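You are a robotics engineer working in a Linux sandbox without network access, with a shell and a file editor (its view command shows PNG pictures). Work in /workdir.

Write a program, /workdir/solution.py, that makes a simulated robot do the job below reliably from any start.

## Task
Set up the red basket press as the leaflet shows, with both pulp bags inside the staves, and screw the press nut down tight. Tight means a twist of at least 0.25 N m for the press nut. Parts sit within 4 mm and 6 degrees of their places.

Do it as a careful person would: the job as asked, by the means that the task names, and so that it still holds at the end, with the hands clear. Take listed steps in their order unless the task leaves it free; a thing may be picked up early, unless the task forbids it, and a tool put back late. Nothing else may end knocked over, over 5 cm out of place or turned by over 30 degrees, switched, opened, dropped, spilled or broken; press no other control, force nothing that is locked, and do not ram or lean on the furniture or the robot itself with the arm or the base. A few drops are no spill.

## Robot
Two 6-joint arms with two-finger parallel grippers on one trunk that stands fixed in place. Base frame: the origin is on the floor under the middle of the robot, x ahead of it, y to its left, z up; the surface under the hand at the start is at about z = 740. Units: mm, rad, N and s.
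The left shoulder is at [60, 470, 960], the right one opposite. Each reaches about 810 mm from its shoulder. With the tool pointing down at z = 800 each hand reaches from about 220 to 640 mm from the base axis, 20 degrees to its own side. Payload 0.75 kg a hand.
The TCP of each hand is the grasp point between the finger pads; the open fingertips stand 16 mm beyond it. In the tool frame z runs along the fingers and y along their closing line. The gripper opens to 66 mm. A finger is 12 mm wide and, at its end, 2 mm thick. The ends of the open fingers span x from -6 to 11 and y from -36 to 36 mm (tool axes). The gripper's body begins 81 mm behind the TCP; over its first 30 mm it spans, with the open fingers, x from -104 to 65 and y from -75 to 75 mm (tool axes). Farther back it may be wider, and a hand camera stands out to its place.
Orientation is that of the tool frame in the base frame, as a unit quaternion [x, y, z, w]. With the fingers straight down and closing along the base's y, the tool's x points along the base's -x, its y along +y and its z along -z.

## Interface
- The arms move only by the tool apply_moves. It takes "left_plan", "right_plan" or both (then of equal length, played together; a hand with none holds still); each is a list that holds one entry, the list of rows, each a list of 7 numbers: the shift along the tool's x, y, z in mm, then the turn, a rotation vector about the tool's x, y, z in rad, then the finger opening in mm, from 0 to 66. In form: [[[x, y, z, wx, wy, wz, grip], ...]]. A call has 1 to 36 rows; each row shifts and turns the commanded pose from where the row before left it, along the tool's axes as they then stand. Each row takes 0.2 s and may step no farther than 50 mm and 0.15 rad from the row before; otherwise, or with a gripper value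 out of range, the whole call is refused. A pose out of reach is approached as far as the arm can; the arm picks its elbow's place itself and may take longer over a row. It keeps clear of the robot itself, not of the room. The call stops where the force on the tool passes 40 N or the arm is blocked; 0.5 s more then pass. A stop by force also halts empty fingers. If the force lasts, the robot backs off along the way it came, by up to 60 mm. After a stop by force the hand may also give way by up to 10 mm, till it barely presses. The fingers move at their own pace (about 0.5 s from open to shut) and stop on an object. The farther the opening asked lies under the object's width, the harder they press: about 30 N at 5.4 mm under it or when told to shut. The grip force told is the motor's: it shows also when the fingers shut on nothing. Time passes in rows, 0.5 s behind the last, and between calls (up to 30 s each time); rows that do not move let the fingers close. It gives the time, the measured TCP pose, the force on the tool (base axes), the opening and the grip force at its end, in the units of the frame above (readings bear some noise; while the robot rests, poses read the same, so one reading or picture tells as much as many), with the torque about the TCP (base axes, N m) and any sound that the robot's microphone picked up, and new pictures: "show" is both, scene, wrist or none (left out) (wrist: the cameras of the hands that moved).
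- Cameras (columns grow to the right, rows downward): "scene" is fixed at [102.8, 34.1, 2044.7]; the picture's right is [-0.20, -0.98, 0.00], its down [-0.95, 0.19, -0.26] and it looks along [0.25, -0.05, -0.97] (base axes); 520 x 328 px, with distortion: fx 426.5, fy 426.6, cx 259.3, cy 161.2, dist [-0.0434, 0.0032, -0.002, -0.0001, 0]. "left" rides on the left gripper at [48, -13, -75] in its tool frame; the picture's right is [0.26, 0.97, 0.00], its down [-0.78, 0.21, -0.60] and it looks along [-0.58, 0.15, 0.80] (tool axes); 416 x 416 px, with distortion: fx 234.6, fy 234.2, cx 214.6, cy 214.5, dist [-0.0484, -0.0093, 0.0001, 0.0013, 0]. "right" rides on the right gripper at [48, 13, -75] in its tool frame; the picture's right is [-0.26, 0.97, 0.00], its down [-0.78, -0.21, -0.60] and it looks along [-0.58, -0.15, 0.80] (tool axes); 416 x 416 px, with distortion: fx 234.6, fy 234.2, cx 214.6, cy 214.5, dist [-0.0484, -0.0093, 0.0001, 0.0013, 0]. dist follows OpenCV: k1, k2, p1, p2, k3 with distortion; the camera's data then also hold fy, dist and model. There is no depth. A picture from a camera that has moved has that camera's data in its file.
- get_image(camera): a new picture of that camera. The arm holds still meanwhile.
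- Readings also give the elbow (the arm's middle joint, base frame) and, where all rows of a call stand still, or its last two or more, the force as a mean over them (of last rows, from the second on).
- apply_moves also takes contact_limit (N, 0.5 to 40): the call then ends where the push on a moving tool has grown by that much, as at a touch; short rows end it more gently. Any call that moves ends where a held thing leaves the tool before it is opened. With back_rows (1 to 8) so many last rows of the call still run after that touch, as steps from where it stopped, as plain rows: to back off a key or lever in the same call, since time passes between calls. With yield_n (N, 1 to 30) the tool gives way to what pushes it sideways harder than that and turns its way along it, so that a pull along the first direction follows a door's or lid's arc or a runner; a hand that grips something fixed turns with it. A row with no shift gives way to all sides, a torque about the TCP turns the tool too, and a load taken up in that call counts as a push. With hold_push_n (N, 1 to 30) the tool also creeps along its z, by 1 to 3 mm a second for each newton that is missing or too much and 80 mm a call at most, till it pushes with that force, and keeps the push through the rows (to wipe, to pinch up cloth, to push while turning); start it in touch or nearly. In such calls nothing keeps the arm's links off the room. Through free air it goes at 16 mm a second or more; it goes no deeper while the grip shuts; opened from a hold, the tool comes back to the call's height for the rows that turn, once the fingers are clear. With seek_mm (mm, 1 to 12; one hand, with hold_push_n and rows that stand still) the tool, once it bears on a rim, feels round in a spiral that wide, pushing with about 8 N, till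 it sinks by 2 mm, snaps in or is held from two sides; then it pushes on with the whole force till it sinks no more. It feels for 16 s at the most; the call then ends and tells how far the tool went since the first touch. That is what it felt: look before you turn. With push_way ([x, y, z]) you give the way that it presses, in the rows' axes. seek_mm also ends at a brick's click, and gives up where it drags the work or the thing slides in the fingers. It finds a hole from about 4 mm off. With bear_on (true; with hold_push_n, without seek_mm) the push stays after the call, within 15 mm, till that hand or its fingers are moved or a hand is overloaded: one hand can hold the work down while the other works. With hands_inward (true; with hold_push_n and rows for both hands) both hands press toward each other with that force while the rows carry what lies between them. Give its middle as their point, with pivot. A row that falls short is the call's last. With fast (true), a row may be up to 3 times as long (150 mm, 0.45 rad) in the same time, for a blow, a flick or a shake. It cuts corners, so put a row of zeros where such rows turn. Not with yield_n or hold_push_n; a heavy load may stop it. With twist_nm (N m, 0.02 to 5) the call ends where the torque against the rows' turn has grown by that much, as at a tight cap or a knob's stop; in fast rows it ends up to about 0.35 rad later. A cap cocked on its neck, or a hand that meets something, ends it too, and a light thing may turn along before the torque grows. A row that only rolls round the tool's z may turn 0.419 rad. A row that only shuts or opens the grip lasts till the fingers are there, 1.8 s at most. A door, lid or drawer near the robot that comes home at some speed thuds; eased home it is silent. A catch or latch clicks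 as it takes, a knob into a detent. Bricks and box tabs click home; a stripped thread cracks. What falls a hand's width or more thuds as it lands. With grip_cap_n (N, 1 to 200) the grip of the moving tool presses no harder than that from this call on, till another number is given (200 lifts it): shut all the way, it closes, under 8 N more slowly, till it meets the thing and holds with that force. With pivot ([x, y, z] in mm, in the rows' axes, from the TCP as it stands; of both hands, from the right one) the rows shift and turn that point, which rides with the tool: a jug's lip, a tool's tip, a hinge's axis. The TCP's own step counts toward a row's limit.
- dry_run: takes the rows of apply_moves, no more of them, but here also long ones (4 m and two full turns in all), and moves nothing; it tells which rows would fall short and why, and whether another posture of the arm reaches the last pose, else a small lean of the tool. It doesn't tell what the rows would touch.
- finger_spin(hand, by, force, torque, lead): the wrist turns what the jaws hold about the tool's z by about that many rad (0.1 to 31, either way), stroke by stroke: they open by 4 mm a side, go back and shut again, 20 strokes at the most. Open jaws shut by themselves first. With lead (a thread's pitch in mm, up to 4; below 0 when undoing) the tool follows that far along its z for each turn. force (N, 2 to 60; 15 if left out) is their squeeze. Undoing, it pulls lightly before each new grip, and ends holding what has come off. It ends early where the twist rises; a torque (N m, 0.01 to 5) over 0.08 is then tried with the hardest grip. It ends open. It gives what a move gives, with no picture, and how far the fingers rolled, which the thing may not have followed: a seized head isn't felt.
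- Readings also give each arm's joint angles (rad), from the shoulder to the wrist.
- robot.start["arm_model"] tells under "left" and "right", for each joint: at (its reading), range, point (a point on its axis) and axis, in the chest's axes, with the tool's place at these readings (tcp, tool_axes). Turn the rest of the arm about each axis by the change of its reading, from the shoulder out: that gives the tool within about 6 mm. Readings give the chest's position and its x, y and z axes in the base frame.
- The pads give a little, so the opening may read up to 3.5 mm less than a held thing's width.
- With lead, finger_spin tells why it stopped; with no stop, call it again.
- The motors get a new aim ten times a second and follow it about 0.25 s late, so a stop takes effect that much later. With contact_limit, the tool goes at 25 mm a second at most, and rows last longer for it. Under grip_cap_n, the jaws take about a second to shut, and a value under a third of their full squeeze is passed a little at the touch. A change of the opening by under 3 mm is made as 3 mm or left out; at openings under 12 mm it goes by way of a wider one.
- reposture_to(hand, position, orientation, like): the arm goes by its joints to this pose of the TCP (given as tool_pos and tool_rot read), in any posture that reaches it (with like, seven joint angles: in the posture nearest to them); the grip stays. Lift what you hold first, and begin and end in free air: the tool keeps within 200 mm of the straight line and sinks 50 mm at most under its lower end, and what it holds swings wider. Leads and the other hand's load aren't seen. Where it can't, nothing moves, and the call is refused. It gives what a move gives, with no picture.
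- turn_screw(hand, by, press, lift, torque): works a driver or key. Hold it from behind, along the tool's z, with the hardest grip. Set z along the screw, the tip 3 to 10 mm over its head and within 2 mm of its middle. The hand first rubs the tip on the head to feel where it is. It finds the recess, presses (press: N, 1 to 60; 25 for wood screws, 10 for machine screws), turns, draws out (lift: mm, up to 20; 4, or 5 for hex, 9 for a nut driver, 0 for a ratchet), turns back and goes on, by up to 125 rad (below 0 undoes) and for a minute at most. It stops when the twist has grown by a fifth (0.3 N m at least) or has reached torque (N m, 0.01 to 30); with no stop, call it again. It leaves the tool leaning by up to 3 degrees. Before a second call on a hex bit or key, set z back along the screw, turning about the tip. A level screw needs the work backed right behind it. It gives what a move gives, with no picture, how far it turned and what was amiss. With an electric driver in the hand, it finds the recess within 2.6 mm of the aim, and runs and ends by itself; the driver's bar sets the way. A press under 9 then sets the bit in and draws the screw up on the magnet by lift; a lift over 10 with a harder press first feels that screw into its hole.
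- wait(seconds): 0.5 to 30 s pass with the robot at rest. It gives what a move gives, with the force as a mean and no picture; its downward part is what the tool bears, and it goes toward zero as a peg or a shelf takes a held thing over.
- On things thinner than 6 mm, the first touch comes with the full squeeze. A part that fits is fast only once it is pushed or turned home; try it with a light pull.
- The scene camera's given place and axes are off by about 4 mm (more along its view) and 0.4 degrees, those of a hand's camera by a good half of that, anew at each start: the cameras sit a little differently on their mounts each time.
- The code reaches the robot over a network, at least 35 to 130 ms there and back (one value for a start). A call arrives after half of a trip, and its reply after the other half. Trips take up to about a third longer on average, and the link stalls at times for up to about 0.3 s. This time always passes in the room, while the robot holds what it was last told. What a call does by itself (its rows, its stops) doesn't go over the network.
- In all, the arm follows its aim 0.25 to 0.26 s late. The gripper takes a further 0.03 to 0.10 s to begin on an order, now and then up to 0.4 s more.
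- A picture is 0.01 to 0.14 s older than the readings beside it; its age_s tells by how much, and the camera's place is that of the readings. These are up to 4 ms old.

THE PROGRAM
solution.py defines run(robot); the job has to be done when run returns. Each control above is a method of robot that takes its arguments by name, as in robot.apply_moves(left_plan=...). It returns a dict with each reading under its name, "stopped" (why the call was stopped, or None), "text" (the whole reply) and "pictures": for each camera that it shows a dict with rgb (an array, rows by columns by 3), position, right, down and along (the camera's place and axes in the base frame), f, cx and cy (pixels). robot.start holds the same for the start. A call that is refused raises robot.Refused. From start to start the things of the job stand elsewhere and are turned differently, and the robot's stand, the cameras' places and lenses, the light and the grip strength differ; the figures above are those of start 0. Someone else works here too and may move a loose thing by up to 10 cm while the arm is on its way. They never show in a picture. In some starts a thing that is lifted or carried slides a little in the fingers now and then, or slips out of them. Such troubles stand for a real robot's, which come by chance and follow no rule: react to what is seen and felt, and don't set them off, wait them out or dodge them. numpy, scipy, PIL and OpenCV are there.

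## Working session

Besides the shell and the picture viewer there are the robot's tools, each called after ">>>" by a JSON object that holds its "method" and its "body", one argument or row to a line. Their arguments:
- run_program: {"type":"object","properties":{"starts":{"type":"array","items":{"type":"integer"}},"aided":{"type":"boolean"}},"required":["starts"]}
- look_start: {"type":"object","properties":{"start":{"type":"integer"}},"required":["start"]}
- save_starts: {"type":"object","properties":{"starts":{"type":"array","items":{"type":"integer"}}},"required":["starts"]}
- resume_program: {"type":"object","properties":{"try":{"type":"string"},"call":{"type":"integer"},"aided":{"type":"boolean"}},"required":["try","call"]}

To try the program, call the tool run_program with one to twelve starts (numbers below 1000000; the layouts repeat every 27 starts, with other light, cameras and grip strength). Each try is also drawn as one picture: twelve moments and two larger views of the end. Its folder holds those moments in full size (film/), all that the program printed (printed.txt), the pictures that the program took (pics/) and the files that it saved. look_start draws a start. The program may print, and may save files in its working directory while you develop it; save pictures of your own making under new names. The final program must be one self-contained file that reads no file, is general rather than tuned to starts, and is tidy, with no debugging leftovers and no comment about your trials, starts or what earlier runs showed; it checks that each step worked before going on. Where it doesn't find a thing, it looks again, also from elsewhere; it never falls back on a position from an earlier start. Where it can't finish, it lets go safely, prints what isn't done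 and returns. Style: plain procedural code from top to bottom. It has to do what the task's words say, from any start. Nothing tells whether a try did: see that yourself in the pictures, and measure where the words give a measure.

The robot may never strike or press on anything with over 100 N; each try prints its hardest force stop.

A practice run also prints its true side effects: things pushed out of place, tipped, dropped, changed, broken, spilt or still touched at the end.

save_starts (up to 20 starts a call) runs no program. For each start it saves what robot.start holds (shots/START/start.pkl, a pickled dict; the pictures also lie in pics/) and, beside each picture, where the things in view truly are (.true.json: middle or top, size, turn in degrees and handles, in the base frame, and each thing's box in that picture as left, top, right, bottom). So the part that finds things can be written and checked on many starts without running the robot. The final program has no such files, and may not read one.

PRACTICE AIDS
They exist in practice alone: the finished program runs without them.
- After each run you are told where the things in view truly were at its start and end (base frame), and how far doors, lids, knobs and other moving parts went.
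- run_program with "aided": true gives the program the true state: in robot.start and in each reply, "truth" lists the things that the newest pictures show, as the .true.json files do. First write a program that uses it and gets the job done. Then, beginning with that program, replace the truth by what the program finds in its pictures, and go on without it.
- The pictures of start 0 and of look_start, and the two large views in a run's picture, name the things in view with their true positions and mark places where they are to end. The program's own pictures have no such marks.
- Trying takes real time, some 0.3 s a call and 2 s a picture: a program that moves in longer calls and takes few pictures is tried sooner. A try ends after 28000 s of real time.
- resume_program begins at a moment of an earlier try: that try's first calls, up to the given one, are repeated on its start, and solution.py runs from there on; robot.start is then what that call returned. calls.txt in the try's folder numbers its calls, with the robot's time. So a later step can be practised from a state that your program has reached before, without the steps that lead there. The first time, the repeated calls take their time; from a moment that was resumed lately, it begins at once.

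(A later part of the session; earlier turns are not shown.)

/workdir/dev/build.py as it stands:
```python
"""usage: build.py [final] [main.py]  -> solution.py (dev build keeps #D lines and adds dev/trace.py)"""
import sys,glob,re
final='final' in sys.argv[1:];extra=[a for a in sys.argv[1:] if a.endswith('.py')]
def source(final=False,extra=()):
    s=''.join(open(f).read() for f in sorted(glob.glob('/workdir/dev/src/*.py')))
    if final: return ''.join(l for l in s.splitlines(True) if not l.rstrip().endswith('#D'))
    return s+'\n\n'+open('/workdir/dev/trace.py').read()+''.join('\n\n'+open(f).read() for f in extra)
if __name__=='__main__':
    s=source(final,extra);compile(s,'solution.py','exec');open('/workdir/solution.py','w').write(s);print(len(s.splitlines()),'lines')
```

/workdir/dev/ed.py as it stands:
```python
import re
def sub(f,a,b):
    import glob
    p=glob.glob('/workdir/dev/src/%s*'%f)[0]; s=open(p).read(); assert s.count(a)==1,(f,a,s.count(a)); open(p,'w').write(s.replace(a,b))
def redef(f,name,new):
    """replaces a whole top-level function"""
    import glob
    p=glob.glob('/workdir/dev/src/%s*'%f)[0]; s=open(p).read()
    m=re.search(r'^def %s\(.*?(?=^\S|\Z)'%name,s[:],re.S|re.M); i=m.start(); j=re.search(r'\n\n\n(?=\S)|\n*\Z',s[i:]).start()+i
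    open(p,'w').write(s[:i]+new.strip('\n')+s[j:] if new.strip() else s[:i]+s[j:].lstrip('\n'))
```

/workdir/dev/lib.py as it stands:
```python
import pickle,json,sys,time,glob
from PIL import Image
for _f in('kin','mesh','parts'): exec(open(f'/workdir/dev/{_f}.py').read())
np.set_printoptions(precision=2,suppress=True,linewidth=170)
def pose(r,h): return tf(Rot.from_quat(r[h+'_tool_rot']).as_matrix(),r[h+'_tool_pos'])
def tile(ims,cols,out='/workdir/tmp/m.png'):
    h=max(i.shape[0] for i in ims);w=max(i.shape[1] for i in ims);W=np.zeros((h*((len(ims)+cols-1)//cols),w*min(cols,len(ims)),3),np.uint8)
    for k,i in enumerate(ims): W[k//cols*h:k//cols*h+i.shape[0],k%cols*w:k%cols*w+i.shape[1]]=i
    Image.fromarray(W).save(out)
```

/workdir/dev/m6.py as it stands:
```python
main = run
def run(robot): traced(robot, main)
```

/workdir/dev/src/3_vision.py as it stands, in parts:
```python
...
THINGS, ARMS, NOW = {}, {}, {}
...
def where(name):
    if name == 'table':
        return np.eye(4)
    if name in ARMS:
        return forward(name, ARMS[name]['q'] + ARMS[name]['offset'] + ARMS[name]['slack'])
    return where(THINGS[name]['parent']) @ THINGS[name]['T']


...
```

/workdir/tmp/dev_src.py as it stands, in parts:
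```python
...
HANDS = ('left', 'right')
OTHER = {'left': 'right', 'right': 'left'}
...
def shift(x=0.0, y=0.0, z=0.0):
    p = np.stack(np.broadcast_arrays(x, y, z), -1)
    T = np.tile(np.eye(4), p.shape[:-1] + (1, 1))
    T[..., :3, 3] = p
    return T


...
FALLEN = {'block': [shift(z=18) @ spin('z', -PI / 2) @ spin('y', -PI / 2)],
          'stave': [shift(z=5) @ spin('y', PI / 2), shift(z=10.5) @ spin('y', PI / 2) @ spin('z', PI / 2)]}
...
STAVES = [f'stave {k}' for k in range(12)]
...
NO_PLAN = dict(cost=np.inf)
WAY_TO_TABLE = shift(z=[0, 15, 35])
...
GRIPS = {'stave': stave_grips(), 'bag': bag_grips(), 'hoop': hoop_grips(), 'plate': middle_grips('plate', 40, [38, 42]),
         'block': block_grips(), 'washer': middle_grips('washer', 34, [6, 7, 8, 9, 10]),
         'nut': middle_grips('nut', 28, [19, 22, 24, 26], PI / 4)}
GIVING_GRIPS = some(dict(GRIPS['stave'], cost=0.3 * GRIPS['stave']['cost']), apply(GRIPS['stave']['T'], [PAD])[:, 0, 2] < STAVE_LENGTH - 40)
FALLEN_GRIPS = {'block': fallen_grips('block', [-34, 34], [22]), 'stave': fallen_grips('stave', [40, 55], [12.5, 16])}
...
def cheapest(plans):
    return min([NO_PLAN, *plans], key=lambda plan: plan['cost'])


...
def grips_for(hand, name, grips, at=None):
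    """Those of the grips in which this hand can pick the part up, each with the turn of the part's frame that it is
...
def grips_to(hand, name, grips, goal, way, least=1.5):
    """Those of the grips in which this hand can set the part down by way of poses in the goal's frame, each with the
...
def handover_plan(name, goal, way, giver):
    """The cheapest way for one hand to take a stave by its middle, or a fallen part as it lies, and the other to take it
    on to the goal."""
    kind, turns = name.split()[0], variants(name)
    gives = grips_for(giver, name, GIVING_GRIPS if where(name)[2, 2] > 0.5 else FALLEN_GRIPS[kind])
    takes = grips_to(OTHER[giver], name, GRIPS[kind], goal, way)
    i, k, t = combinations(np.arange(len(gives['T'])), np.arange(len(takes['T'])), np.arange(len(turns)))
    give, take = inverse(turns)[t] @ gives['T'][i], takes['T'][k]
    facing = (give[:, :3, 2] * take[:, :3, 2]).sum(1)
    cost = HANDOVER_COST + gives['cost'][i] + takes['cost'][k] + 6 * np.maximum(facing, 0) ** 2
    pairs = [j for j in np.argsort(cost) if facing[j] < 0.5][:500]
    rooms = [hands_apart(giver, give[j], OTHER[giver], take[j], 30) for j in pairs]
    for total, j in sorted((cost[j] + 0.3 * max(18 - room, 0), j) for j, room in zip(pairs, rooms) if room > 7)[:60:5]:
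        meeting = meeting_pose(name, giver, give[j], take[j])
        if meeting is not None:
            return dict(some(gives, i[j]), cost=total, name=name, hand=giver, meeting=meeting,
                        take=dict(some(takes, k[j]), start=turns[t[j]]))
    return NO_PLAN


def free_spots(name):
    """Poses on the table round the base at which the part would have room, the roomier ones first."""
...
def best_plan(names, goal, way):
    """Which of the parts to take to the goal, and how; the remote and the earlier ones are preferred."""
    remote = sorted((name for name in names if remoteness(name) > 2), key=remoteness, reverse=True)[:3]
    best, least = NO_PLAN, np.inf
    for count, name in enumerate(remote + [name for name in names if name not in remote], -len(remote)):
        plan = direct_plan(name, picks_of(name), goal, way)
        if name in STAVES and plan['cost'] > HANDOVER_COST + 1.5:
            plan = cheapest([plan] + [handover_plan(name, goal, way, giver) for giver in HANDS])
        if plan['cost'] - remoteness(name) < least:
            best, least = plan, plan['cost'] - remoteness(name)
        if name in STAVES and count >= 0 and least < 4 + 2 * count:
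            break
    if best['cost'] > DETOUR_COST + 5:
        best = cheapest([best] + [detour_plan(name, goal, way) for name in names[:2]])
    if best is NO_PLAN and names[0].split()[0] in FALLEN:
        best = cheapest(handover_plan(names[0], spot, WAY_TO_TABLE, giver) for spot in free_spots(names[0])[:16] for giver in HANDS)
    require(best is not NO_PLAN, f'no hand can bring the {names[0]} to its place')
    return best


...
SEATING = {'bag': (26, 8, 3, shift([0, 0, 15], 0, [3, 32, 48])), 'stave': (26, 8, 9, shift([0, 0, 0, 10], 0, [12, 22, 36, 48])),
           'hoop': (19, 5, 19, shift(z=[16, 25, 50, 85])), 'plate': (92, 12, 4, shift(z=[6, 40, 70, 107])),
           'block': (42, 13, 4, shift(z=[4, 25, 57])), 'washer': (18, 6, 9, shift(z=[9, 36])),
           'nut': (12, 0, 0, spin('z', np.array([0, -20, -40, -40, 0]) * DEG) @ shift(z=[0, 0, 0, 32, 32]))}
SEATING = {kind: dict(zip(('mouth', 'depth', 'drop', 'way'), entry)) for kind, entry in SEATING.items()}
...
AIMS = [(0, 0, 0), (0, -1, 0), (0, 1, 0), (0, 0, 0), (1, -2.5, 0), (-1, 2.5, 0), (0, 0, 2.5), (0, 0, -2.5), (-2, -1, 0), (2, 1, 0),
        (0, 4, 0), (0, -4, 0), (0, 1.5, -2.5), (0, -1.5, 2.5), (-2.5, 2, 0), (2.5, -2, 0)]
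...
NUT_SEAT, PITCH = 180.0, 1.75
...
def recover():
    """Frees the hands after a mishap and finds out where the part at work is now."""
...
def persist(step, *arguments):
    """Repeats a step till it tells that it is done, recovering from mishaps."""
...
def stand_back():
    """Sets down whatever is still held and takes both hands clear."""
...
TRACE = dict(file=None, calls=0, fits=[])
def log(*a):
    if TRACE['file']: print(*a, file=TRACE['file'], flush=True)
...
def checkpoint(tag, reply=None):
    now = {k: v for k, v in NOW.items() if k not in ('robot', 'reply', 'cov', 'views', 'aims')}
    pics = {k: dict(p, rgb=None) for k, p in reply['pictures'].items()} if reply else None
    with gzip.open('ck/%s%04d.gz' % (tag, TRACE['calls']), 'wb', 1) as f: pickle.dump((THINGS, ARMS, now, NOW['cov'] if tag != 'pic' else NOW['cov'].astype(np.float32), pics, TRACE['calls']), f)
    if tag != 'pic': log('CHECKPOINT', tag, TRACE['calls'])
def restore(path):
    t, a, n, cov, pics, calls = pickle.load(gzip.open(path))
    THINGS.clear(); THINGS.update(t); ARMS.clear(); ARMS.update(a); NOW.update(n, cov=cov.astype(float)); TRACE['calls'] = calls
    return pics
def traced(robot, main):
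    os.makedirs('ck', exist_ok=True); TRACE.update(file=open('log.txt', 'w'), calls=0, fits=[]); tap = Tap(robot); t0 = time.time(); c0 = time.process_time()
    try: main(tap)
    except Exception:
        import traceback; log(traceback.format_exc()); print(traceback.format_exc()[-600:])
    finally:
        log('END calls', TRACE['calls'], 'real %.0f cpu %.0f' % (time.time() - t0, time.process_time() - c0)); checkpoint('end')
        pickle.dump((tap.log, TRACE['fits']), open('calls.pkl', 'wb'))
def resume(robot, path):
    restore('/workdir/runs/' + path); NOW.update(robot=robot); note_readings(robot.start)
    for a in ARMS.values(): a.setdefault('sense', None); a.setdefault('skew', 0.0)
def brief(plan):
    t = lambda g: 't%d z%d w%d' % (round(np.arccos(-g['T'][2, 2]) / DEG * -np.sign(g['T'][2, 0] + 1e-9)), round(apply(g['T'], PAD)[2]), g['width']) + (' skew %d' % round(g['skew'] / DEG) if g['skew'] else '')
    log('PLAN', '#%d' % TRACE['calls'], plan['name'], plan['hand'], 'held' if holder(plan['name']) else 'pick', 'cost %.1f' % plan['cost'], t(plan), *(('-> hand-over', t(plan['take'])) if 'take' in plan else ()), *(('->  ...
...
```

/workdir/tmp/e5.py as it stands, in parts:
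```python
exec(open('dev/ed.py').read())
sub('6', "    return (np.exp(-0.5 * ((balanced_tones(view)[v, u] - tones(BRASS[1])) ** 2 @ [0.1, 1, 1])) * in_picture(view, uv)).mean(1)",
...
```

```bash
cd /workdir && cat dev/src/8_handling.py
```

```text
# ---------------------------------------------------------------- picking up and setting down

def grip_spread(name, along, turn):
    """The covariance of a held part that may have slid between the pads or, if it is round or in a skewed grip, turned
    about its axis. A stave's flat faces keep it from canting."""
    pad, cant = inverse(THINGS[name]['T']) @ shift(*PAD), max(0.012, turn / 4) * (name not in STAVES)
    return (spread([along, 20 * cant, along, cant, turn, cant], pad)
            + spread([0, 0, 0, 0, 0, turn * (3 * ARMS[holder(name)]['skew'] + (name == 'nut'))], shift(*pad[:3, 3])))


def observe_held(view, name):
    """Observes a held part, which may have kept still in the fingers, slid or swung round between the pads."""
    kept, slid = (measure(view, name, grip_spread(name, *sd)) for sd in ((0.8, 0.025), (4, 0.15)))
    fit = slid if convincing(slid) and (not convincing(kept) or slid['match'] > kept['match'] + 0.03) else kept
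    if convincing(fit) and norm(fit['twist'][3:]) < 0.15:
        accept(fit)
        return True
    swings = shift(*PAD) @ spin('y', np.outer(np.arange(6), [0.18, -0.18]).ravel()[1:]) @ shift(*-PAD)
    return observe_any(view, name, swings @ THINGS[name]['T'], grip_spread(name, 3.5, 0.07))


def take_hold(hand, name, grip):
    """Shuts the fingers on the part, which they centre."""
    if norm(miss_of(hand, where(name) @ grip['T'])) > 2:
        settle(hand, where(name) @ grip['T'], tries=2)
    off = to_twist(shift(*-PAD) @ inverse(where(hand)) @ where(name) @ grip['T'] @ shift(*PAD))
    require(norm(off[:3]) < 6, f'the fingers did not get round the {name}')
    set_grip(hand, 0, grip_cap_n=15 if name in BAGS else 200)
    log('  shut', hand, name, ARMS[hand]['gap'], grip['width'], off, NOW['reply'][hand + '_grasp_force'])  #D
    short = grip['width'] - 1.5 - ARMS[hand]['gap']
    require(-4.5 < short < 4.5 + (name == 'block') * max(grip['width'] - 36, 0), f'the fingers did not shut on the {name}')
    pad = shift(*apply(grip['T'], PAD))
    squared = pad @ spin('z', grip['skew'] * (short > 4.5)) @ inverse(pad)
    put(name, hand, shift(*PAD) @ from_twist(off * [1, 0, 1, 0, 1, 0]) @ shift(*-PAD) @ inverse(grip['T']) @ squared, np.zeros((6, 6)))
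    ARMS[hand].update({'held width': ARMS[hand]['gap'], 'skew': grip['skew']})
    loosen(name, grip_spread(name, 1.5, 0.03) + spread([0, 0.25, 0, 0.007, 0, 0.007], grip['T'] @ shift(*PAD)))


def pick(plan):
    """Looks at the part from above its grip, takes it and lifts it."""
    hand, name = plan['hand'], plan['name']
    relabel(name, plan['start'])
    above = shift(z=hover_height(name, where(name), where(name) @ plan['T']))
    set_grip(hand, plan['width'] + 14)
    travel(hand, joints_for(hand, above @ where(name) @ plan['T']))
    view = look(hand)
    require(observe(view, name) or THINGS[name]['parent'] == 'rack' and 'rack' in view['bearings'], f'the {name} is not where it was')
    settle(hand, shift(z=-8) @ above @ where(name) @ plan['T'], within=2)
    require(THINGS[name]['parent'] == 'rack' or observe(look(hand), name), f'the {name} is not where it was')
    descend(hand, where(name) @ plan['T'], 7)
    take_hold(hand, name, plan)
    glide(hand, above @ where(hand))
    if name not in STAVES:
        observe_held(look(hand), name)


def hand_over(plan):
    """Passes the part to the other hand in the air."""
    name, giver, taker, take = plan['name'], plan['hand'], OTHER[plan['hand']], plan['take']
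    back = shift(z=-55)
    relabel(name, take['start'])
    carry(name, plan['meeting'])
    set_grip(taker, take['width'] + 22)
    travel(taker, joints_for(taker, where(name) @ take['T'] @ back))
    require(observe_held(look(taker), name), f'the {name} is not in the hand as it was')
    glide(taker, where(name) @ take['T'])
    take_hold(taker, name, take)
    set_grip(giver, ARMS[giver]['held width'] + 22)
    glide(giver, where(giver) @ back)


def tool_pose_for(name, T):
    """Where the hand has to be for the part that it holds to be at T."""
    return T @ inverse(THINGS[name]['T'])


def carry(name, T):
    travel(holder(name), joints_for(holder(name), tool_pose_for(name, T)))


def poise(name, T, within, tries):
    """Settles a held part so that its foot is where the pose T has it."""
    settle(holder(name), tool_pose_for(name, T), THINGS[name]['T'][:3, 3], within, tries)


def let_go(name, parent, T, cov, wider=8):
    """Opens the fingers a little and lifts them clear of a part that should then have the pose T."""
    hand = holder(name)
    put(name, parent, T, cov)
    set_grip(hand, ARMS[hand]['held width'] + wider)
    glide(hand, shift(z=max(hover_height(name, where(name), where(hand)) + 5, 25)) @ where(hand))
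    require(observe(look(hand), name) or inspect(name), f'the {name} is not where it was let go')


def set_down(plan):
    """Stands a held part on the table."""
    name, T = plan['name'], plan['spot'] @ plan['turn']
    carry(name, shift(z=35) @ T)
    require(observe_held(look(holder(name)), name), f'the {name} is not in the hand as it was')
    poise(name, shift(z=8) @ T, 2, 2)
    descend(holder(name), tool_pose_for(name, shift(z=-2) @ T))
    let_go(name, 'table', T, table_spread(name, T, 4, 0.06), 14 + 16 * (name in STAVES))


# ---------------------------------------------------------------- setting a part into the press

# For each kind: how far above its seat it meets what it goes into or onto, how deep it is felt in, how far above
# the seat it is let go, and poses on its way there, the last one first.
SEATING = {'bag': (26, 8, 3, shift([0, 0, 15], 0, [3, 32, 48])), 'stave': (26, 8, 9, shift([0, 0, 0, 10], 0, [12, 22, 36, 48])),
           'hoop': (19, 5, 19, shift(z=[16, 25, 50, 85])), 'plate': (92, 12, 4, shift(z=[6, 40, 70, 107])),
           'block': (42, 13, 4, shift(z=[4, 25, 57])), 'washer': (18, 6, 9, shift(z=[9, 36])),
           'nut': (12, 0, 0, spin('z', np.array([0, -20, -40, -40, 0]) * DEG) @ shift(z=[0, 0, 0, 32, 32]))}
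SEATING = {kind: dict(zip(('mouth', 'depth', 'drop', 'way'), entry)) for kind, entry in SEATING.items()}
# One attempt after the other is aimed so far off (x, y, degrees of yaw).
AIMS = [(0, 0, 0), (0, -1, 0), (0, 1, 0), (0, 0, 0), (1, -2.5, 0), (-1, 2.5, 0), (0, 0, 2.5), (0, 0, -2.5), (-2, -1, 0), (2, 1, 0),
        (0, 4, 0), (0, -4, 0), (0, 1.5, -2.5), (0, -1.5, 2.5), (-2.5, 2, 0), (2.5, -2, 0)]


def off_seat(name, seat):
    """How far a part's foot is beside and above a seat on the base, and by what angle it leans."""
    T = inverse(where('base') @ seat) @ where(name)
    return norm(T[:2, 3]), T[2, 3], np.arccos(min(T[2, 2], 1))


def sits(name, seat):
    beside, above, lean = off_seat(name, seat)
    turned = wrap(yaw_of(inverse(where('base') @ seat) @ where(name)), kind_of(name)['period']) if name in (*BAGS, 'block') else 0
    return not holder(name) and beside < 4 and abs(above) < (12.5 if name == 'nut' else 8) and max(lean, abs(turned)) < 6 * DEG


def doubt_of(name):
    """The covariance of a part's foot beside the base."""
    H = where(name)[:3, :3] @ relative(name, 'base')[1][:3]
    return H @ NOW['cov'] @ H.T


def sight(name, enough, slid=0.5):
    """Looks at a held part over the base, with the other hand's camera too, till its place is known well enough."""
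    hand, doubt = holder(name), grip_spread(name, slid, 0.03 * slid)
    seen = observe(look(hand), name, doubt)
    for _ in range(2):
        state('sighted')  #D
        if seen and np.sqrt(np.trace(doubt_of(name)[:2, :2])) < enough:
            break
        view = look_at(OTHER[hand], apply(where(name), kind_of(name)['marks']), 150, but=[name], doubt=doubt_of(name))
        if view and observe(view, name, doubt * (not seen)):
            seen, enough = True, max(enough, 0.6)
    park(OTHER[hand])
    require(seen, f'the {name} has moved in the fingers')


def feel_in(name, seat, turn, mouth, depth):
    """Lowers a held part this deep into or onto something whose mouth lies so far above the seat. It touches lightly
    and stirs; if it does not go in, it is lifted, looked at and aimed a little differently."""
    hand = holder(name)

    def height():
        return off_seat(name, seat)[1] - mouth

    poise(name, where('base') @ seat @ shift(z=mouth + 10) @ turn, 2.5, 1)
    for attempt, (x, y, yaw) in enumerate(islice(NOW['aims'], 3)):
        poise(name, where('base') @ seat @ shift(z=mouth + 6) @ turn, 2, 2)
        sight(name, (0.4 if name in ('plate', 'block', 'washer') else 0.75) * (attempt < 2), 1.0 if attempt else 0.5)
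        aim = where('base') @ seat @ shift(x, y, mouth + 3) @ spin('z', yaw * DEG)
        poise(name, aim @ turn, 0.55, 4)
        state('poised')  #D
        stalls = 0
        for push in range(7):
            start = height()
            descend(hand, shift(z=-3.5 if push else -5 - start) @ where(hand))
            state('pushed')  #D
            if height() > -4.5 and push < 3:
                stir(hand, THINGS[name]['T'][:3, 3], 3 + min(push, 1), aim[:3, 3])
                state('stirred')  #D
            if height() < -depth:
                return
            stalls = stalls + 1 if push and start - height() < 1.2 else 0
            if stalls > (height() < -2.5):
                break
        glide(hand, shift(z=12 - height()) @ where(hand))
    raise Trouble(f'the {name} would not go in')


def set_in(name, seat, turn):
    """Takes a part that is held over its seat down into it and lets it go."""
    hand, fit = holder(name), SEATING[name.split()[0]]
    glide(hand, tool_pose_for(name, where('base') @ seat @ shift(z=fit['mouth'] + 15) @ turn))
    feel_in(name, seat, turn, fit['mouth'], fit['depth'])
    rest = off_seat(name, seat)[1] - fit['drop']
    if rest > 15:
        glide(hand, tool_pose_for(name, where('base') @ seat @ shift(z=fit['drop']) @ turn), 6)
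    elif rest > 2:
        descend(hand, shift(z=-rest) @ where(hand))
    state('down')  #D
    play = 0.4 if name in STAVES else 1.5
    let_go(name, 'base', seat @ turn, spread([play, play, 0.5, 0.02, 0.02, 0.04]))
    state('seated')  #D


# ---------------------------------------------------------------- the nut

NUT_SEAT, PITCH = 180.0, 1.75


def turning_grips(firm):
    """Across the hub or two opposite balls; for a firm twist the hand stands behind the balls, so that they wedge."""
    balls = grip_set('nut', 0, 0, 13.7, 0, TILTS[8:-3], 2 * np.abs(TILTS[8:-3] - 0.3) + (0 if firm else 4))
    balls['T'] = spin('z', 15 * DEG * firm) @ balls['T'] @ shift(z=4)
    hub = dict(GRIPS['nut'], cost=1.5 * GRIPS['nut']['cost'] + 6 * firm)
    return joined(*[dict(grips, T=turn @ grips['T']) for turn in variants('nut') for grips in (balls, hub)])


def start_nut(seat, turn):
    """Feels the held nut onto the spindle's end, turns it onto the thread and tries it with a light pull."""
    hand = holder('nut')
    poise('nut', where('base') @ seat @ shift(z=26) @ turn, 2.5, 2)
    poise('nut', where('base') @ seat @ shift(z=19) @ turn, 2, 2)
    sight('nut', 0.4)
    aim = where('base') @ seat @ shift(*next(NOW['aims'])[:2], 15)
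    poise('nut', aim @ turn, 0.55, 4)
    state('poised')  #D
    for push in (off_seat('nut', seat)[1] - 10, 3):
        descend(hand, shift(z=-push) @ where(hand))
        state('pushed')  #D
        stir(hand, THINGS['nut']['T'][:3, 3], 3, aim[:3, 3])
        state('stirred')  #D
    turns = spin('z', -np.arange(10, 91, 10) * DEG) @ turn
    way = tool_pose_for('nut', where('base') @ seat @ shift(z=7.5) @ turns)
    easy = way_costs(hand, shift(z=np.array([[0], [29]])) @ way, np.full(len(way), 28.0), 18, ['nut'], 0) < 5
    lead(hand, joints_for(hand, way[:max(np.cumprod(easy).sum(), 4)]), 15)
    state('turned')  #D
    turned = where(hand)
    lead(hand, straight_way(hand, shift(z=11) @ where(hand), 4), 4)
    state('pulled')  #D
    require(where(hand)[2, 3] < turned[2, 3] + 4.5, 'the nut did not catch the thread')
    move(hand, [joints_for(hand, turned)] * 2)
    state('eased')  #D
    let_go('nut', 'base', seat @ shift(z=10) @ spin('z', yaw_of(relative('nut', 'base')[0])), spread([1, 1, 2, 0.04, 0.04, 0.08]), 18)
    state('seated')  #D


def nut_height():
    return THINGS['nut']['T'][2, 3]


def watch_nut(hand):
    """Looks at the nut, which can only have turned on its thread."""
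    view = look(hand)
    poses = shift(z=nut_height()) @ spin('z', yaw_of(THINGS['nut']['T']) + np.array([0, 1, -1, 2, -2, 3]) * PI / 12)
    put('nut', 'base', poses[0], spread([0.4, 0.4, 1.5, 0.01, 0.01, 0.1]))
    require(observe_any(view, 'nut', poses) or inspect('nut', spread([0, 0, 0, 0, 0, 0.3])), 'the nut is not on the spindle')
    log('NUT', to_twist(THINGS['nut']['T']) * [1, 1, 1, 57.3, 57.3, 57.3])  #D


def turning_plan(firm):
    """The hand, grip and sweep for the next stroke at the nut: a long one while it runs freely, else a firm one."""
    grips, plans = turning_grips(firm), []
    for hand in HANDS:
        cost = 0
        for sweep in np.arange(0, 16 if firm else 91, 15) * DEG:
            way = (where('nut') @ spin('z', -sweep) @ shift(z=[0, 25]))[:, None] @ grips['T']
            cost = np.maximum(cost, way_costs(hand, way, grips['width'], 38, ['nut'], 0) + 2 * parked(hand))
            total = grips['cost'] + cost + (8 * (PI / 2 - sweep) if sweep else np.inf)
            plans.append(dict(some(dict(grips, cost=total), total.argmin()), hand=hand, sweep=sweep))
    require(cheapest(plans) is not NO_PLAN, 'no hand can turn the nut')
    p = cheapest(plans); log('TURNING', p['hand'], 'cost %.1f tilt %d w %d sweep %d' % (p['cost'], np.arccos(-p['T'][2, 2]) / DEG, p['width'], p['sweep'] / DEG + .5), joints_for(p['hand'], where('nut') @ p['T']))  #D
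    return cheapest(plans)


def stroke(plan, firm):
    """Grips the nut from just above and turns it. Tells whether it had the full twist, which is so if the twist rose to
    its limit or the balls were wedged right through, and whether the fingers slid off."""
    hand, T = plan['hand'], where('nut') @ plan['T']
    settle(hand, shift(z=16) @ T, within=1.2)
    descend(hand, T, 5)
    set_grip(hand, 0)
    turns = where('base') @ spin('z', -np.linspace(0, plan['sweep'] + 0.1 * firm, 11)[1:]) @ inverse(where('base'))
    press = shift(z=-3.0 * (nut_height() > NUT_SEAT + 10))
    follow(hand, joints_for(hand, press @ turns @ where(hand)), 30, twist_nm=0.55 if firm else 0.35)
    stopped, slid = NOW['reply']['stopped'] or '', ARMS[hand]['gap'] < 22
    turned = yaw_of(where(hand) @ inverse(T))
    log('STROKE', round(turned / DEG), slid, ARMS[hand]['gap'], NOW['reply'][hand + '_torque'], stopped[:70])  #D
    wedged = firm and turned < -14 * DEG and ARMS[hand]['gap'] > 50
    THINGS['nut']['T'] = shift(z=PITCH * turned / (2 * PI)) @ THINGS['nut']['T'] @ spin('z', turned)
    set_grip(hand, 66)
    glide(hand, shift(z=26) @ where(hand), 25)
    return 'torque' in stopped or wedged, slid


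def screw_down():
    """Turns the nut from grip to grip till it bears on the washer and gives no more under a firm twist."""
    heights, firm = [], False
    while len(heights) < 8 or heights[-8] - heights[-1] > 0.3:
        plan = turning_plan(firm)
        hand, planned = plan['hand'], where('nut')
        park(OTHER[hand])
        set_grip(hand, 66)
        travel(hand, joints_for(hand, shift(z=32) @ planned @ plan['T']))
        watch_nut(hand)
        heights.append(nut_height())
        before = where('nut')
        if abs(yaw_of(inverse(planned) @ before)) > 10 * DEG:
            continue
        twisted, slid = stroke(plan, firm)
        if firm or twisted or slid:
            watch_nut(hand)
            seated, gave = nut_height() < NUT_SEAT + 1.5, abs(wrap(yaw_of(inverse(before) @ where('nut')), PI / 2))
            if firm and seated and twisted and not slid and gave < 5 * DEG:
                return
            firm = seated and not (firm and gave > 15 * DEG)
    raise Trouble('the nut does not go down its thread and get tight')
```

```bash
cd /workdir && export OMP_NUM_THREADS=1 OPENBLAS_NUM_THREADS=1 && ls runs/046_start241/ck | grep -v pic && grep -n "MISHAP\|STEP\|PLAN" runs/046_start241/log.txt | tail -20 && sed -n '540,552p' runs/046_start241/calls.txt | cut -c1-200
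cat > dev/m8.py <<'EOF'
def rest(robot):
    resume(robot, CK)
    NOW.setdefault('aims', cycle(AIMS))
    log('at work on', NOW['at work on'])
    if RECOVER:
        try: recover()
        except Trouble as t: log('RECOVER FAILED', t); raise
    todo = [(name, advance, [name], shift(z=z)) for name, z in (('hoop', 121), ('plate', 100), ('block', 150), ('washer', 174)) if name not in NOW['seated']]
    for label, *step in todo + [('screwing', screw_on, shift(z=NUT_SEAT))]:
        log('STEP', label); persist(*step); checkpoint('step')
    stand_back()
CK, RECOVER = '046_start241/ck/mishap0549.gz', True
def run(robot): traced(robot, rest)
EOF
python dev/build.py dev/m8.py && python dev/undef.py
```

```text
end0577.gz
mishap0059.gz
mishap0549.gz
step0051.gz
step0113.gz
step0160.gz
step0194.gz
step0228.gz
step0250.gz
step0276.gz
step0308.gz
step0333.gz
step0355.gz
step0379.gz
step0431.gz
step0455.gz
step0481.gz
step0509.gz
step0539.gz
survey0028.gz
876:PLAN #363 stave 10 left held cost 1.1 t15 z94 w8
916:STEP stave 10 of 12
917:PLAN #379 stave 3 left pick cost 0.6 t30 z95 w9
933:PLAN #387 stave 3 left held cost 0.0 t30 z96 w8
1038:STEP stave 11 of 12
1039:PLAN #431 stave 6 left pick cost 0.3 t20 z95 w9
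1053:PLAN #438 stave 6 left held cost 0.0 t20 z95 w8
1096:STEP stave 12 of 12
1097:PLAN #455 stave 9 left pick cost 1.6 t15 z95 w9
1111:PLAN #462 stave 9 left held cost 1.4 t15 z95 w8
1160:STEP the hoop
1161:PLAN #481 hoop right pick cost 1.6 t30 z19 w14
1191:PLAN #494 hoop right held cost 2.4 t30 z18 w13
1232:STEP the plate
1233:PLAN #509 plate right pick cost 0.7 t30 z38 w39
1259:PLAN #518 plate right held cost 0.0 t30 z39 w36
1316:STEP the block
1317:PLAN #539 block right pick cost 2.1 t50 z19 w35
1346:PLAN #548 block right held cost 0.0 t50 z18 w35
1350:MISHAP #549 the right arm was stopped (stopped in row 14 (right hand): the held thing left the tool; the commanded pose is now the measured one)
540 1202.8 s apply_moves
541 1207.5 s apply_moves
542 1207.5 s get_image
543 1209.6 s apply_moves
544 1209.7 s get_image
545 1211.4 s apply_moves
546 1212.5 s apply_moves
547 1214.1 s apply_moves
548 1214.2 s get_image
549 1218.1 s apply_moves
550 1219.1 s apply_moves
551 1220.3 s apply_moves
552 1224.1 s apply_moves
2181 lines
undefined set()
unused set()
 free in height {'mouth', 'seat', 'name'}
2076 lines; longest 159
```

>>> {"method": "resume_program", "body": {
  "try": "runs/046_start241",
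  "call": 549
}}

```text
start 241: the program ran to its end; ended at 2097 s after 377 calls; force stops 0; side effects: none; picture: runs/047_start241/film.png
truly, at the start (base frame, mm): oak stave middle [309.0, 327.0, 803.0], turned -98.0 degrees; oak stave middle [302.0, 278.0, 803.0], turned -98.0 degrees; oak stave middle [295.0, 228.0, 803.0], turned -98.0 degrees; oak stave middle [375.0, 318.0, 803.0], turned -98.0 degrees; oak stave middle [368.0, 268.0, 803.0], turned -98.0 degrees; oak stave middle [360.0, 219.0, 803.0], turned -98.0 degrees; oak stave middle [440.0, 309.0, 803.0], turned -98.0 degrees; oak stave middle [433.0, 259.0, 803.0], turned -98.0 degrees; oak stave middle [426.0, 210.0, 803.0], turned -98.0 degrees; oak stave middle [505.0, 299.0, 803.0], turned -98.0 degrees; oak stave middle [498.0, 250.0, 803.0], turned -98.0 degrees; oak stave middle [491.0, 200.0, 803.0], turned -98.0 degrees; pulp bag middle [590.0, 125.0, 775.0], turned -109.0 degrees; pulp bag middle [325.0, 91.0, 775.0], turned 0.0 degrees; iron hoop middle [519.0, -160.0, 751.0], turned 46.0 degrees; pressing plate middle [338.0, -172.0, 765.0], turned -45.0 degrees
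truly, at the end (base frame, mm): oak stave middle [442.0, 49.0, 825.0], turned 30.0 degrees; oak stave middle [421.0, -28.0, 825.0], turned 120.0 degrees; oak stave middle [518.0, -27.0, 825.0], turned -120.0 degrees; oak stave middle [526.0, 0.0, 825.0], turned -90.0 degrees; oak stave middle [519.0, 28.0, 825.0], turned 120.0 degrees; oak stave middle [498.0, -48.0, 825.0], turned -150.0 degrees; oak stave middle [442.0, -49.0, 825.0], turned 150.0 degrees; oak stave middle [498.0, 49.0, 825.0], turned 150.0 degrees; oak stave middle [422.0, 28.0, 825.0], turned 60.0 degrees; oak stave middle [414.0, 0.0, 825.0], turned 90.0 degrees; oak stave middle [470.0, 56.0, 825.0], turned 180.0 degrees; pulp bag middle [444.0, -1.0, 805.0], turned 90.0 degrees; pulp bag middle [497.0, -1.0, 805.0], turned -89.0 degrees; iron hoop middle [469.0, 0.0, 872.0], turned 35.0 degrees; pressing plate middle [470.0, -1.0, 865.0], turned -112.0 degrees; pressing block middle [469.0, 0.0, 902.0], turned 89.0 degrees
```

```bash
cd /workdir && grep -v "^   fit\|^   move\|settle\|^==\|picture\|travel" runs/047_start241/log.txt | cut -c1-220 | head -70; cat runs/047_start241/printed.txt
```

```text
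at work on ('block', array([[  1.,   0.,   0.,   0.],
       [  0.,   1.,   0.,   0.],
       [  0.,   0.,   1., 150.],
       [  0.,   0.,   0.,   1.]]))
  find block 0.05 (array([ 398., -164.,  740.]), -1)
  find block 0.03 (array([ 399., -136.,  740.]), -1)
  find block 0.24 (array([ 470., -189.,  758.]), 66)
STEP block
MISHAP #557 no hand can bring the block to its place
CHECKPOINT mishap 557
MISHAP #559 no hand can bring the block to its place
CHECKPOINT mishap 559
PLAN #561 block right pick cost 12.1 t-90 z12 w23 -> hand-over t50 z19 w35
  shut right block 22.9 23.766666666666666 [-0.77  0.12  0.27  0.   -0.01  0.  ] 33.3
PLAN #572 block right held cost 4.3 t-90 z12 w22 -> hand-over t35 z19 w35
  shut left block 35.3 35.89396189258523 [-0.14  0.13 -0.83 -0.   -0.    0.  ] 33.5
PLAN #582 block left held cost 1.1 t35 z18 w35
CHECKPOINT step 604
STEP washer
PLAN #604 washer right pick cost 2.5 t30 z8 w33
  shut right washer 30.4 33.65470053837925 [-0.23 -0.21 -0.81 -0.01 -0.    0.  ] 33.1
PLAN #616 washer right held cost 0.9 t30 z7 w30
CHECKPOINT step 634
STEP screwing
PLAN #634 nut right pick cost 1.7 t30 z22 w27
  shut right nut 27.3 27.86089706308983 [ 1.21 -0.33  0.71  0.    0.   -0.  ] 32.9
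PLAN #643 nut right held cost 0.2 t30 z23 w27
TURNING right cost 4.1 tilt 40 w 27 sweep 90 [ 0.69  0.68  1.02  0.64  1.03 -1.15]
NUT [  0.05  -0.07 189.96   0.19   0.08 -40.98]
STROKE -90 False 27.3 [0.21, -0.01, 0.09] 
TURNING right cost 4.3 tilt 40 w 27 sweep 90 [ 0.69  0.68  1.01  0.65  1.04 -1.17]
NUT [   0.02   -0.11  189.41    0.26    0.17 -130.76]
STROKE -90 False 27.3 [0.09, 0.05, 0.07] 
TURNING right cost 4.3 tilt 40 w 27 sweep 90 [ 0.69  0.68  1.02  0.65  1.03 -1.17]
NUT [ -0.01  -0.07 188.93  -0.06  -0.38 139.28]
STROKE -90 False 27.1 [0.08, 0.02, 0.07] 
TURNING right cost 4.4 tilt 40 w 27 sweep 90 [ 0.69  0.68  1.03  0.65  1.02 -1.17]
NUT [  0.    -0.13 188.56   0.24  -0.11  48.85]
STROKE -90 False 27.3 [-0.09, 0.1, 0.11] 
TURNING right cost 4.3 tilt 40 w 27 sweep 90 [ 0.69  0.68  1.03  0.65  1.01 -1.16]
NUT [ -0.01  -0.06 188.07   0.27   0.04 -42.07]
STROKE -90 False 27.3 [0.18, 0.07, 0.07] 
TURNING right cost 4.4 tilt 40 w 27 sweep 90 [ 0.69  0.67  1.04  0.65  1.   -1.16]
NUT [   0.08   -0.03  187.73    0.16    0.23 -132.4 ]
STROKE -90 False 27.1 [0.14, 0.05, 0.08] 
TURNING right cost 4.4 tilt 40 w 27 sweep 90 [ 0.69  0.67  1.05  0.64  1.   -1.15]
NUT [  0.07  -0.07 187.31   0.    -0.33 134.8 ]
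STROKE -90 False 27.3 [0.27, 0.02, 0.12] 
TURNING right cost 4.8 tilt 40 w 27 sweep 90 [ 0.7   0.65  1.09  0.63  0.95 -1.11]
NUT [  0.14  -0.03 186.86   0.32  -0.14  44.64]
STROKE -90 False 27.3 [0.21, -0.06, 0.12] 
TURNING right cost 4.8 tilt 40 w 27 sweep 90 [ 0.7   0.65  1.09  0.64  0.94 -1.11]
NUT [  0.06  -0.04 186.4    0.17   0.1  -46.08]
STROKE -90 False 27.1 [0.11, 0.04, 0.09] 
TURNING right cost 5.1 tilt 40 w 27 sweep 90 [ 0.71  0.64  1.1   0.63  0.93 -1.09]
NUT [   0.09   -0.08  185.98    0.36    0.25 -136.54]
STROKE -91 False 27.1 [0.12, 0.11, 0.11] 
TURNING right cost 5.1 tilt 40 w 27 sweep 90 [ 0.71  0.64  1.11  0.63  0.91 -1.08]
NUT [  0.13  -0.05 185.55   0.05  -0.26 132.91]
STROKE -90 False 27.1 [0.17, 0.04, 0.09] 
TURNING right cost 5.2 tilt 40 w 27 sweep 90 [ 0.71  0.64  1.11  0.63  0.92 -1.08]
NUT [  0.11  -0.06 185.12   0.24  -0.03  42.66]
STROKE -91 False 27.3 [0.17, 0.05, 0.06] 
TURNING right cost 5.4 tilt 40 w 27 sweep 90 [ 0.71  0.63  1.12  0.62  0.91 -1.07]
NUT [  0.07  -0.09 184.64   0.26   0.06 -48.05]
STROKE -90 False 27.1 [0.17, 0.07, 0.11] 
TURNING right cost 5.5 tilt 40 w 27 sweep 90 [ 0.71  0.63  1.13  0.62  0.9  -1.06]
NUT [   0.03   -0.05  184.16    0.24    0.13 -138.72]
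STROKE -90 False 27.3 [0.22, 0.05, 0.05] 
TURNING right cost 5.5 tilt 40 w 27 sweep 90 [ 0.71  0.63  1.13  0.62  0.89 -1.06]
```

View /workdir/runs/047_start241/film.png

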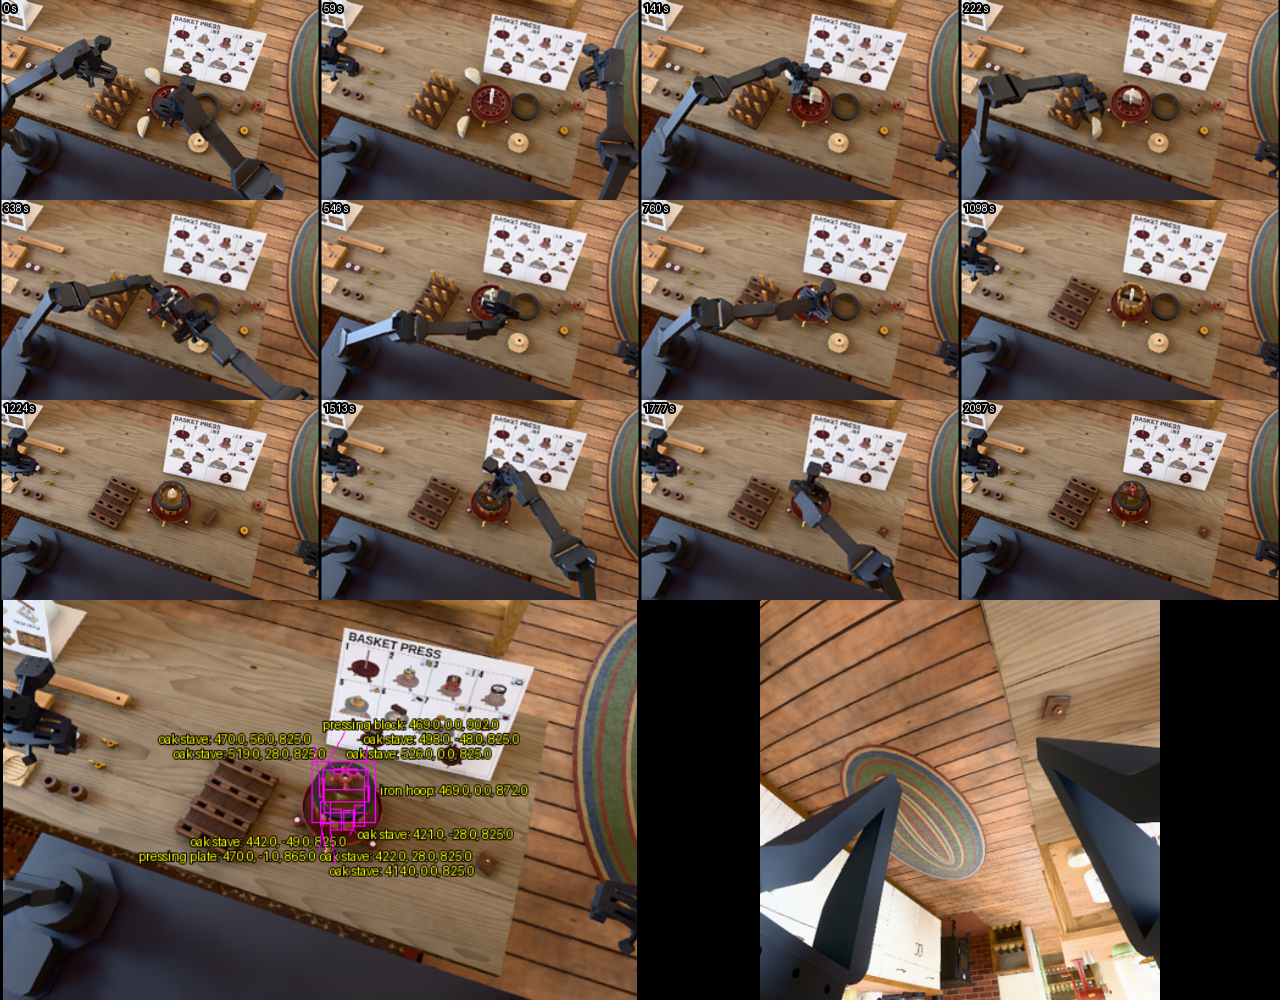

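```bash
cd /workdir && export OMP_NUM_THREADS=1 OPENBLAS_NUM_THREADS=1 && cat dev/dl.py | head -40; cat tmp/t4.py; tail -25 runs/047_start241/log.txt | cut -c1-200; grep -n "STROKE" runs/047_start241/log.txt | tail -4
```

```text
import sys,json,glob
sys.path.insert(0,'/workdir/dev')
from build import source
exec(compile(source(),'/workdir/tmp/dev_src.py','exec'));open('/workdir/tmp/dev_src.py','w').write(source())
from PIL import Image
def tile(ims,cols,out='/workdir/tmp/m.png'):
    h=max(i.shape[0] for i in ims);w=max(i.shape[1] for i in ims);W=np.zeros((h*((len(ims)+cols-1)//cols),w*min(cols,len(ims)),3),np.uint8)
    for k,i in enumerate(ims): W[k//cols*h:k//cols*h+i.shape[0],k%cols*w:k%cols*w+i.shape[1]]=i
    Image.fromarray(W).save(out)
def overlay(rgb,pts,sc=2,text=''):
    im=cv2.resize(np.asarray(rgb).astype(np.uint8),None,fx=sc,fy=sc,interpolation=cv2.INTER_CUBIC)
    for uv,col in pts:
        for u in uv: cv2.circle(im,(int((u[0]+.5)*sc*8-4),int((u[1]+.5)*sc*8-4)),6,col,-1,cv2.LINE_AA,3)
    if rgb.shape[0]==rgb.shape[1]: im=np.ascontiguousarray(im[::-1,::-1])
    cv2.putText(im,text,(4,16),0,.55,(255,255,0),1,cv2.LINE_AA)
    return im
def picture_at(run,call):
    """restores the state in which picture #call was taken, and gives its view"""
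    d=glob.glob('/workdir/runs/'+run)[0]
    if d not in LOGS: LOGS[d]=pickle.load(open(d+'/calls.pkl','rb'))
    calls=[c for c,n,k,r in LOGS[d][0] if n=='get_image']
    files=[f for f in sorted(glob.glob(d+'/pics/*.png'),key=lambda f:int(f.split('/')[-1].split('_')[0])) if not f.split('/')[-1].startswith('000_')][-len(calls):]
    (cam,p),=restore(d+'/ck/pic%04d.gz'%call).items()
    p['rgb']=np.array(Image.open(files[calls.index(call)]).convert('RGB'))
    class R:
        def get_image(s,camera): return dict(pictures={cam:p})
    NOW['robot']=R(); return look(cam)
LOGS={}
def show_edges(view,w=150,sc=4,text=''):
    s,found,res,x=TRACE['edges']; uv=s['uv']; m=(uv.min(0)+uv.max(0))/2; off=np.clip(m-w/2,0,np.array(view['size'])-w).astype(int)
    rgb=view['rgb'][off[1]:off[1]+w,off[0]:off[0]+w]; rgb=255*(rgb/max(np.percentile(rgb,99),1)).clip(0,1)**0.8
    return overlay(rgb,[((uv-off)[found>.5],(0,255,0)),((uv-off)[found<=.5],(255,0,255))],sc,text)
exec(open('dev/dl.py').read())
import time
for k,v in FALLEN_GRIPS.items(): print(k,len(v['T']),np.unique(v['width'].round()))
scene=picture_at('046_start241',553); view=picture_at('046_start241',555); scene['camera']=where('camera scene')
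for rest in rests_of('block'):
    for vs in ([view,scene],[view]):
        t=time.time(); m,T=search(vs,'block',(487-150,487+150,-304,-4),rest); print(m, T is not None and apply(T,KINDS['block']['middle']),time.time()-t)
find([view,scene],'block',(487-150,487+150,-304,-4),rest); NOW['unknown up to']=0
f=measure(view,'block'); print(f['match'],f['twist']); accept(f); tile([show_edges(view)],1)
t=time.time(); p=best_plan(['block'],where('base')@shift(z=150),SEATING['block']['way']); print(time.time()-t); TRACE['file']=sys.stdout; brief(p); print(p['T'],p['take']['T'],p['meeting'])
   fit right plate n=19 sh=0.05 m=0.79 s=0.0 [ 0.01  0.02  0.01  0.   -0.   -0.  ] sw 0.05 NO
   fit right nut n=225 sh=0.49 m=0.78 s=0.5 [ 0.2  -0.19 -0.28 -0.02 -0.11  0.38] sw 0.09 
NUT [  0.2   -0.08 179.94   0.    -0.11  26.9 ]
   move#916 right 7 lag [ 2.9 11.7 14.3  2.3 -7.3  3.3] at [468.3  -3.  955.5] F [0.1 0.  1.3] gap 65.5  
   settle right 0 [-0.56  0.15 -0.84]
   move#917 right 5 lag [ 2.5  9.4 18.6  5.  -9.5  2.6] at [468.3  -2.5 938.8] F [ 0.6 -0.4  1.4] gap 65.5  
   move#918 right 2 lag [ 0.5  9.5 15.3  8.1 -4.9 -1.1] at [467.7  -1.9 938.1] F [-0.9 -1.1  5.8] gap 56.5  
   move#919 right 12 lag [ 8.2  1.5  6.1  7.1 14.7 21.2] at [474.7  -1.3 938.1] F [ 5.5  2.1 -5.2] gap 56.5 {'twist_nm': 0.55} 
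STROKE -20 False 56.5 [0.16, -0.09, 0.6] 
   move#920 right 2 lag [ -1.5   1.    7.7   0.1 -16.7 -11.1] at [470.8  -1.9 936.9] F [ 0.2 -0.1  0.2] gap 65.9  
   move#921 right 4 lag [ -1.4 -21.4  18.2   0.8 -27.1 -12.9] at [471.1  -2.5 965.7] F [-0.9 -0.4 -1.6] gap 65.9  
  picture #922 ['right']
   fit right base None
   fit right rack n=52 sh=0.09 m=0.71 s=0.2 [-0.23  0.56  0.56  0.08  0.01  0.02] sw 0.04 
   fit right hoop n=78 sh=0.13 m=0.81 s=0.4 [-0.01  0.23  0.25  0.03  0.01 -0.  ] sw 0.08 
   fit right plate n=24 sh=0.06 m=0.79 s=0.0 [-0.01  0.01  0.    0.    0.    0.  ] sw 0.01 
   fit right nut n=229 sh=0.47 m=0.79 s=8.4 [ 0.15 -0.3   0.03  0.05 -0.02 15.94] sw 0.11 
NUT [  0.13  -0.23 179.86   0.04  -0.02  22.7 ]
CHECKPOINT step 922
   move#923 right 4 lag [ -2.5  15.1 -16.6   6.3  20.  -19.1] at [472.   -0.8 985.3] F [-2.5 -4.  -2. ] gap 65.9  
   move#924 left 2 lag [ -6.3  14.8 -20.   -3.5   6.2   0.1] at [ 296.2  499.1 1084.2] F [0.4 0.1 1.2] gap 53.1  
   move#925 right 2 lag [-2.3 13.  -7.8  0.8  2.7 -4.3] at [472.   -0.5 985.7] F [-1.9 -3.7 -0.5] gap 65.9  
   move#926 right 20 lag [ 24.4  -0.1   2.4 -34.2   3.6  31.8] at [ 288.9 -502.  1086.2] F [2.  0.  0.6] gap 65.9  
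END calls 926 real 1240 cpu 187
CHECKPOINT end 926
817:STROKE -90 False 27.3 [0.25, -0.06, 0.07] 
836:STROKE -91 False 27.1 [0.27, 0.02, 0.08] 
859:STROKE -46 False 25.6 [-0.05, -0.18, -0.38] stopped in row 12 (right hand): the torque grew by the amount asked; t
885:STROKE -20 False 56.5 [0.16, -0.09, 0.6] 
```

```bash
cd /workdir && export OMP_NUM_THREADS=1 OPENBLAS_NUM_THREADS=1 && cat > tmp/t5.py <<'EOF'
exec(open('dev/dl.py').read())
import time
restore('/workdir/runs/047_start241/ck/mishap0557.gz'); NOW['unknown up to']=0
name='block'; goal=where('base')@shift(z=150); way=SEATING['block']['way']
print(where('block'), {h:ARMS[h]['q'] for h in HANDS})
om=meeting_pose
def meeting_pose(*a):
    r=om(*a); print('  meeting', a[1], r is not None); return r
for giver in HANDS:
    g=grips_for(giver,name,FALLEN_GRIPS['block']); t=grips_to(OTHER[giver],name,GRIPS['block'],goal,way)
    print(giver,len(g['T']),len(t['T']))
    for k in range(3):
        t0=time.time(); p=handover_plan(name,goal,way,giver); print(giver,p['cost'],time.time()-t0)
EOF
python tmp/t5.py 2>&1 | cut -c1-200 | head -80
```

```text
[[  -0.     -0.91   -0.41  470.13]
 [   0.      0.41   -0.91 -189.15]
 [   1.     -0.      0.    757.97]
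 [   0.      0.      0.      1.  ]] {'left': array([ 0.15, -0.53,  1.99, -0.03,  1.48,  0.05]), 'right': array([ 0.7 ,  0.54,  1.45, -0.1 ,  1.06, -0.  ])}
left 0 247
left inf 0.9708900451660156
left inf 0.9887938499450684
left inf 1.0005953311920166
right 32 231
  meeting right True
right 7.4962634015954634 3.4170918464660645
  meeting right True
right 7.4962634015954634 3.517948865890503
  meeting right True
right 7.4962634015954634 3.4932384490966797
```

```bash
cd /workdir && export OMP_NUM_THREADS=1 OPENBLAS_NUM_THREADS=1 && cat > tmp/e.py <<'EOF'
exec(open('dev/ed.py').read())
sub('7', """    if best is NO_PLAN and names[0].split()[0] in FALLEN:
        best = cheapest(handover_plan(names[0], spot, WAY_TO_TABLE, giver) for spot in free_spots(names[0])[:16] for giver in HANDS)
""", """    if best is NO_PLAN and names[0].split()[0] in FALLEN:
        goals = [(goal, way)] + [(spot, WAY_TO_TABLE) for spot in free_spots(names[0])[:30]]
        plans = (handover_plan(names[0], *goal, giver) for goal in goals for giver in HANDS)
        best = next((plan for plan in plans if plan is not NO_PLAN), NO_PLAN)
""")
sub('7', """    gives = grips_for(giver, name, GIVING_GRIPS if where(name)[2, 2] > 0.5 else FALLEN_GRIPS[kind])
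""", """    gives = grips_for(giver, name, FALLEN_GRIPS[kind] if where(name)[2, 2] < 0.5 else GIVING_GRIPS if name in STAVES else GRIPS[kind])
""")
EOF
python tmp/e.py && cat > tmp/t5.py <<'EOF'
exec(open('dev/dl.py').read())
import time
restore('/workdir/runs/047_start241/ck/mishap0557.gz'); NOW['unknown up to']=0
name='block'; goal=where('base')@shift(z=150); way=SEATING['block']['way']
TRACE['file']=sys.stdout
t0=time.time(); brief(best_plan(['block'],goal,way)); print(time.time()-t0)
EOF
python tmp/t5.py; python dev/build.py dev/m6.py; python dev/undef.py
```

```text
PLAN #557 block right pick cost 7.5 t-90 z12 w23 -> hand-over t40 z15 w35
6.602737903594971
2172 lines
undefined set()
unused set()
 free in height {'seat', 'mouth', 'name'}
2078 lines; longest 159
```

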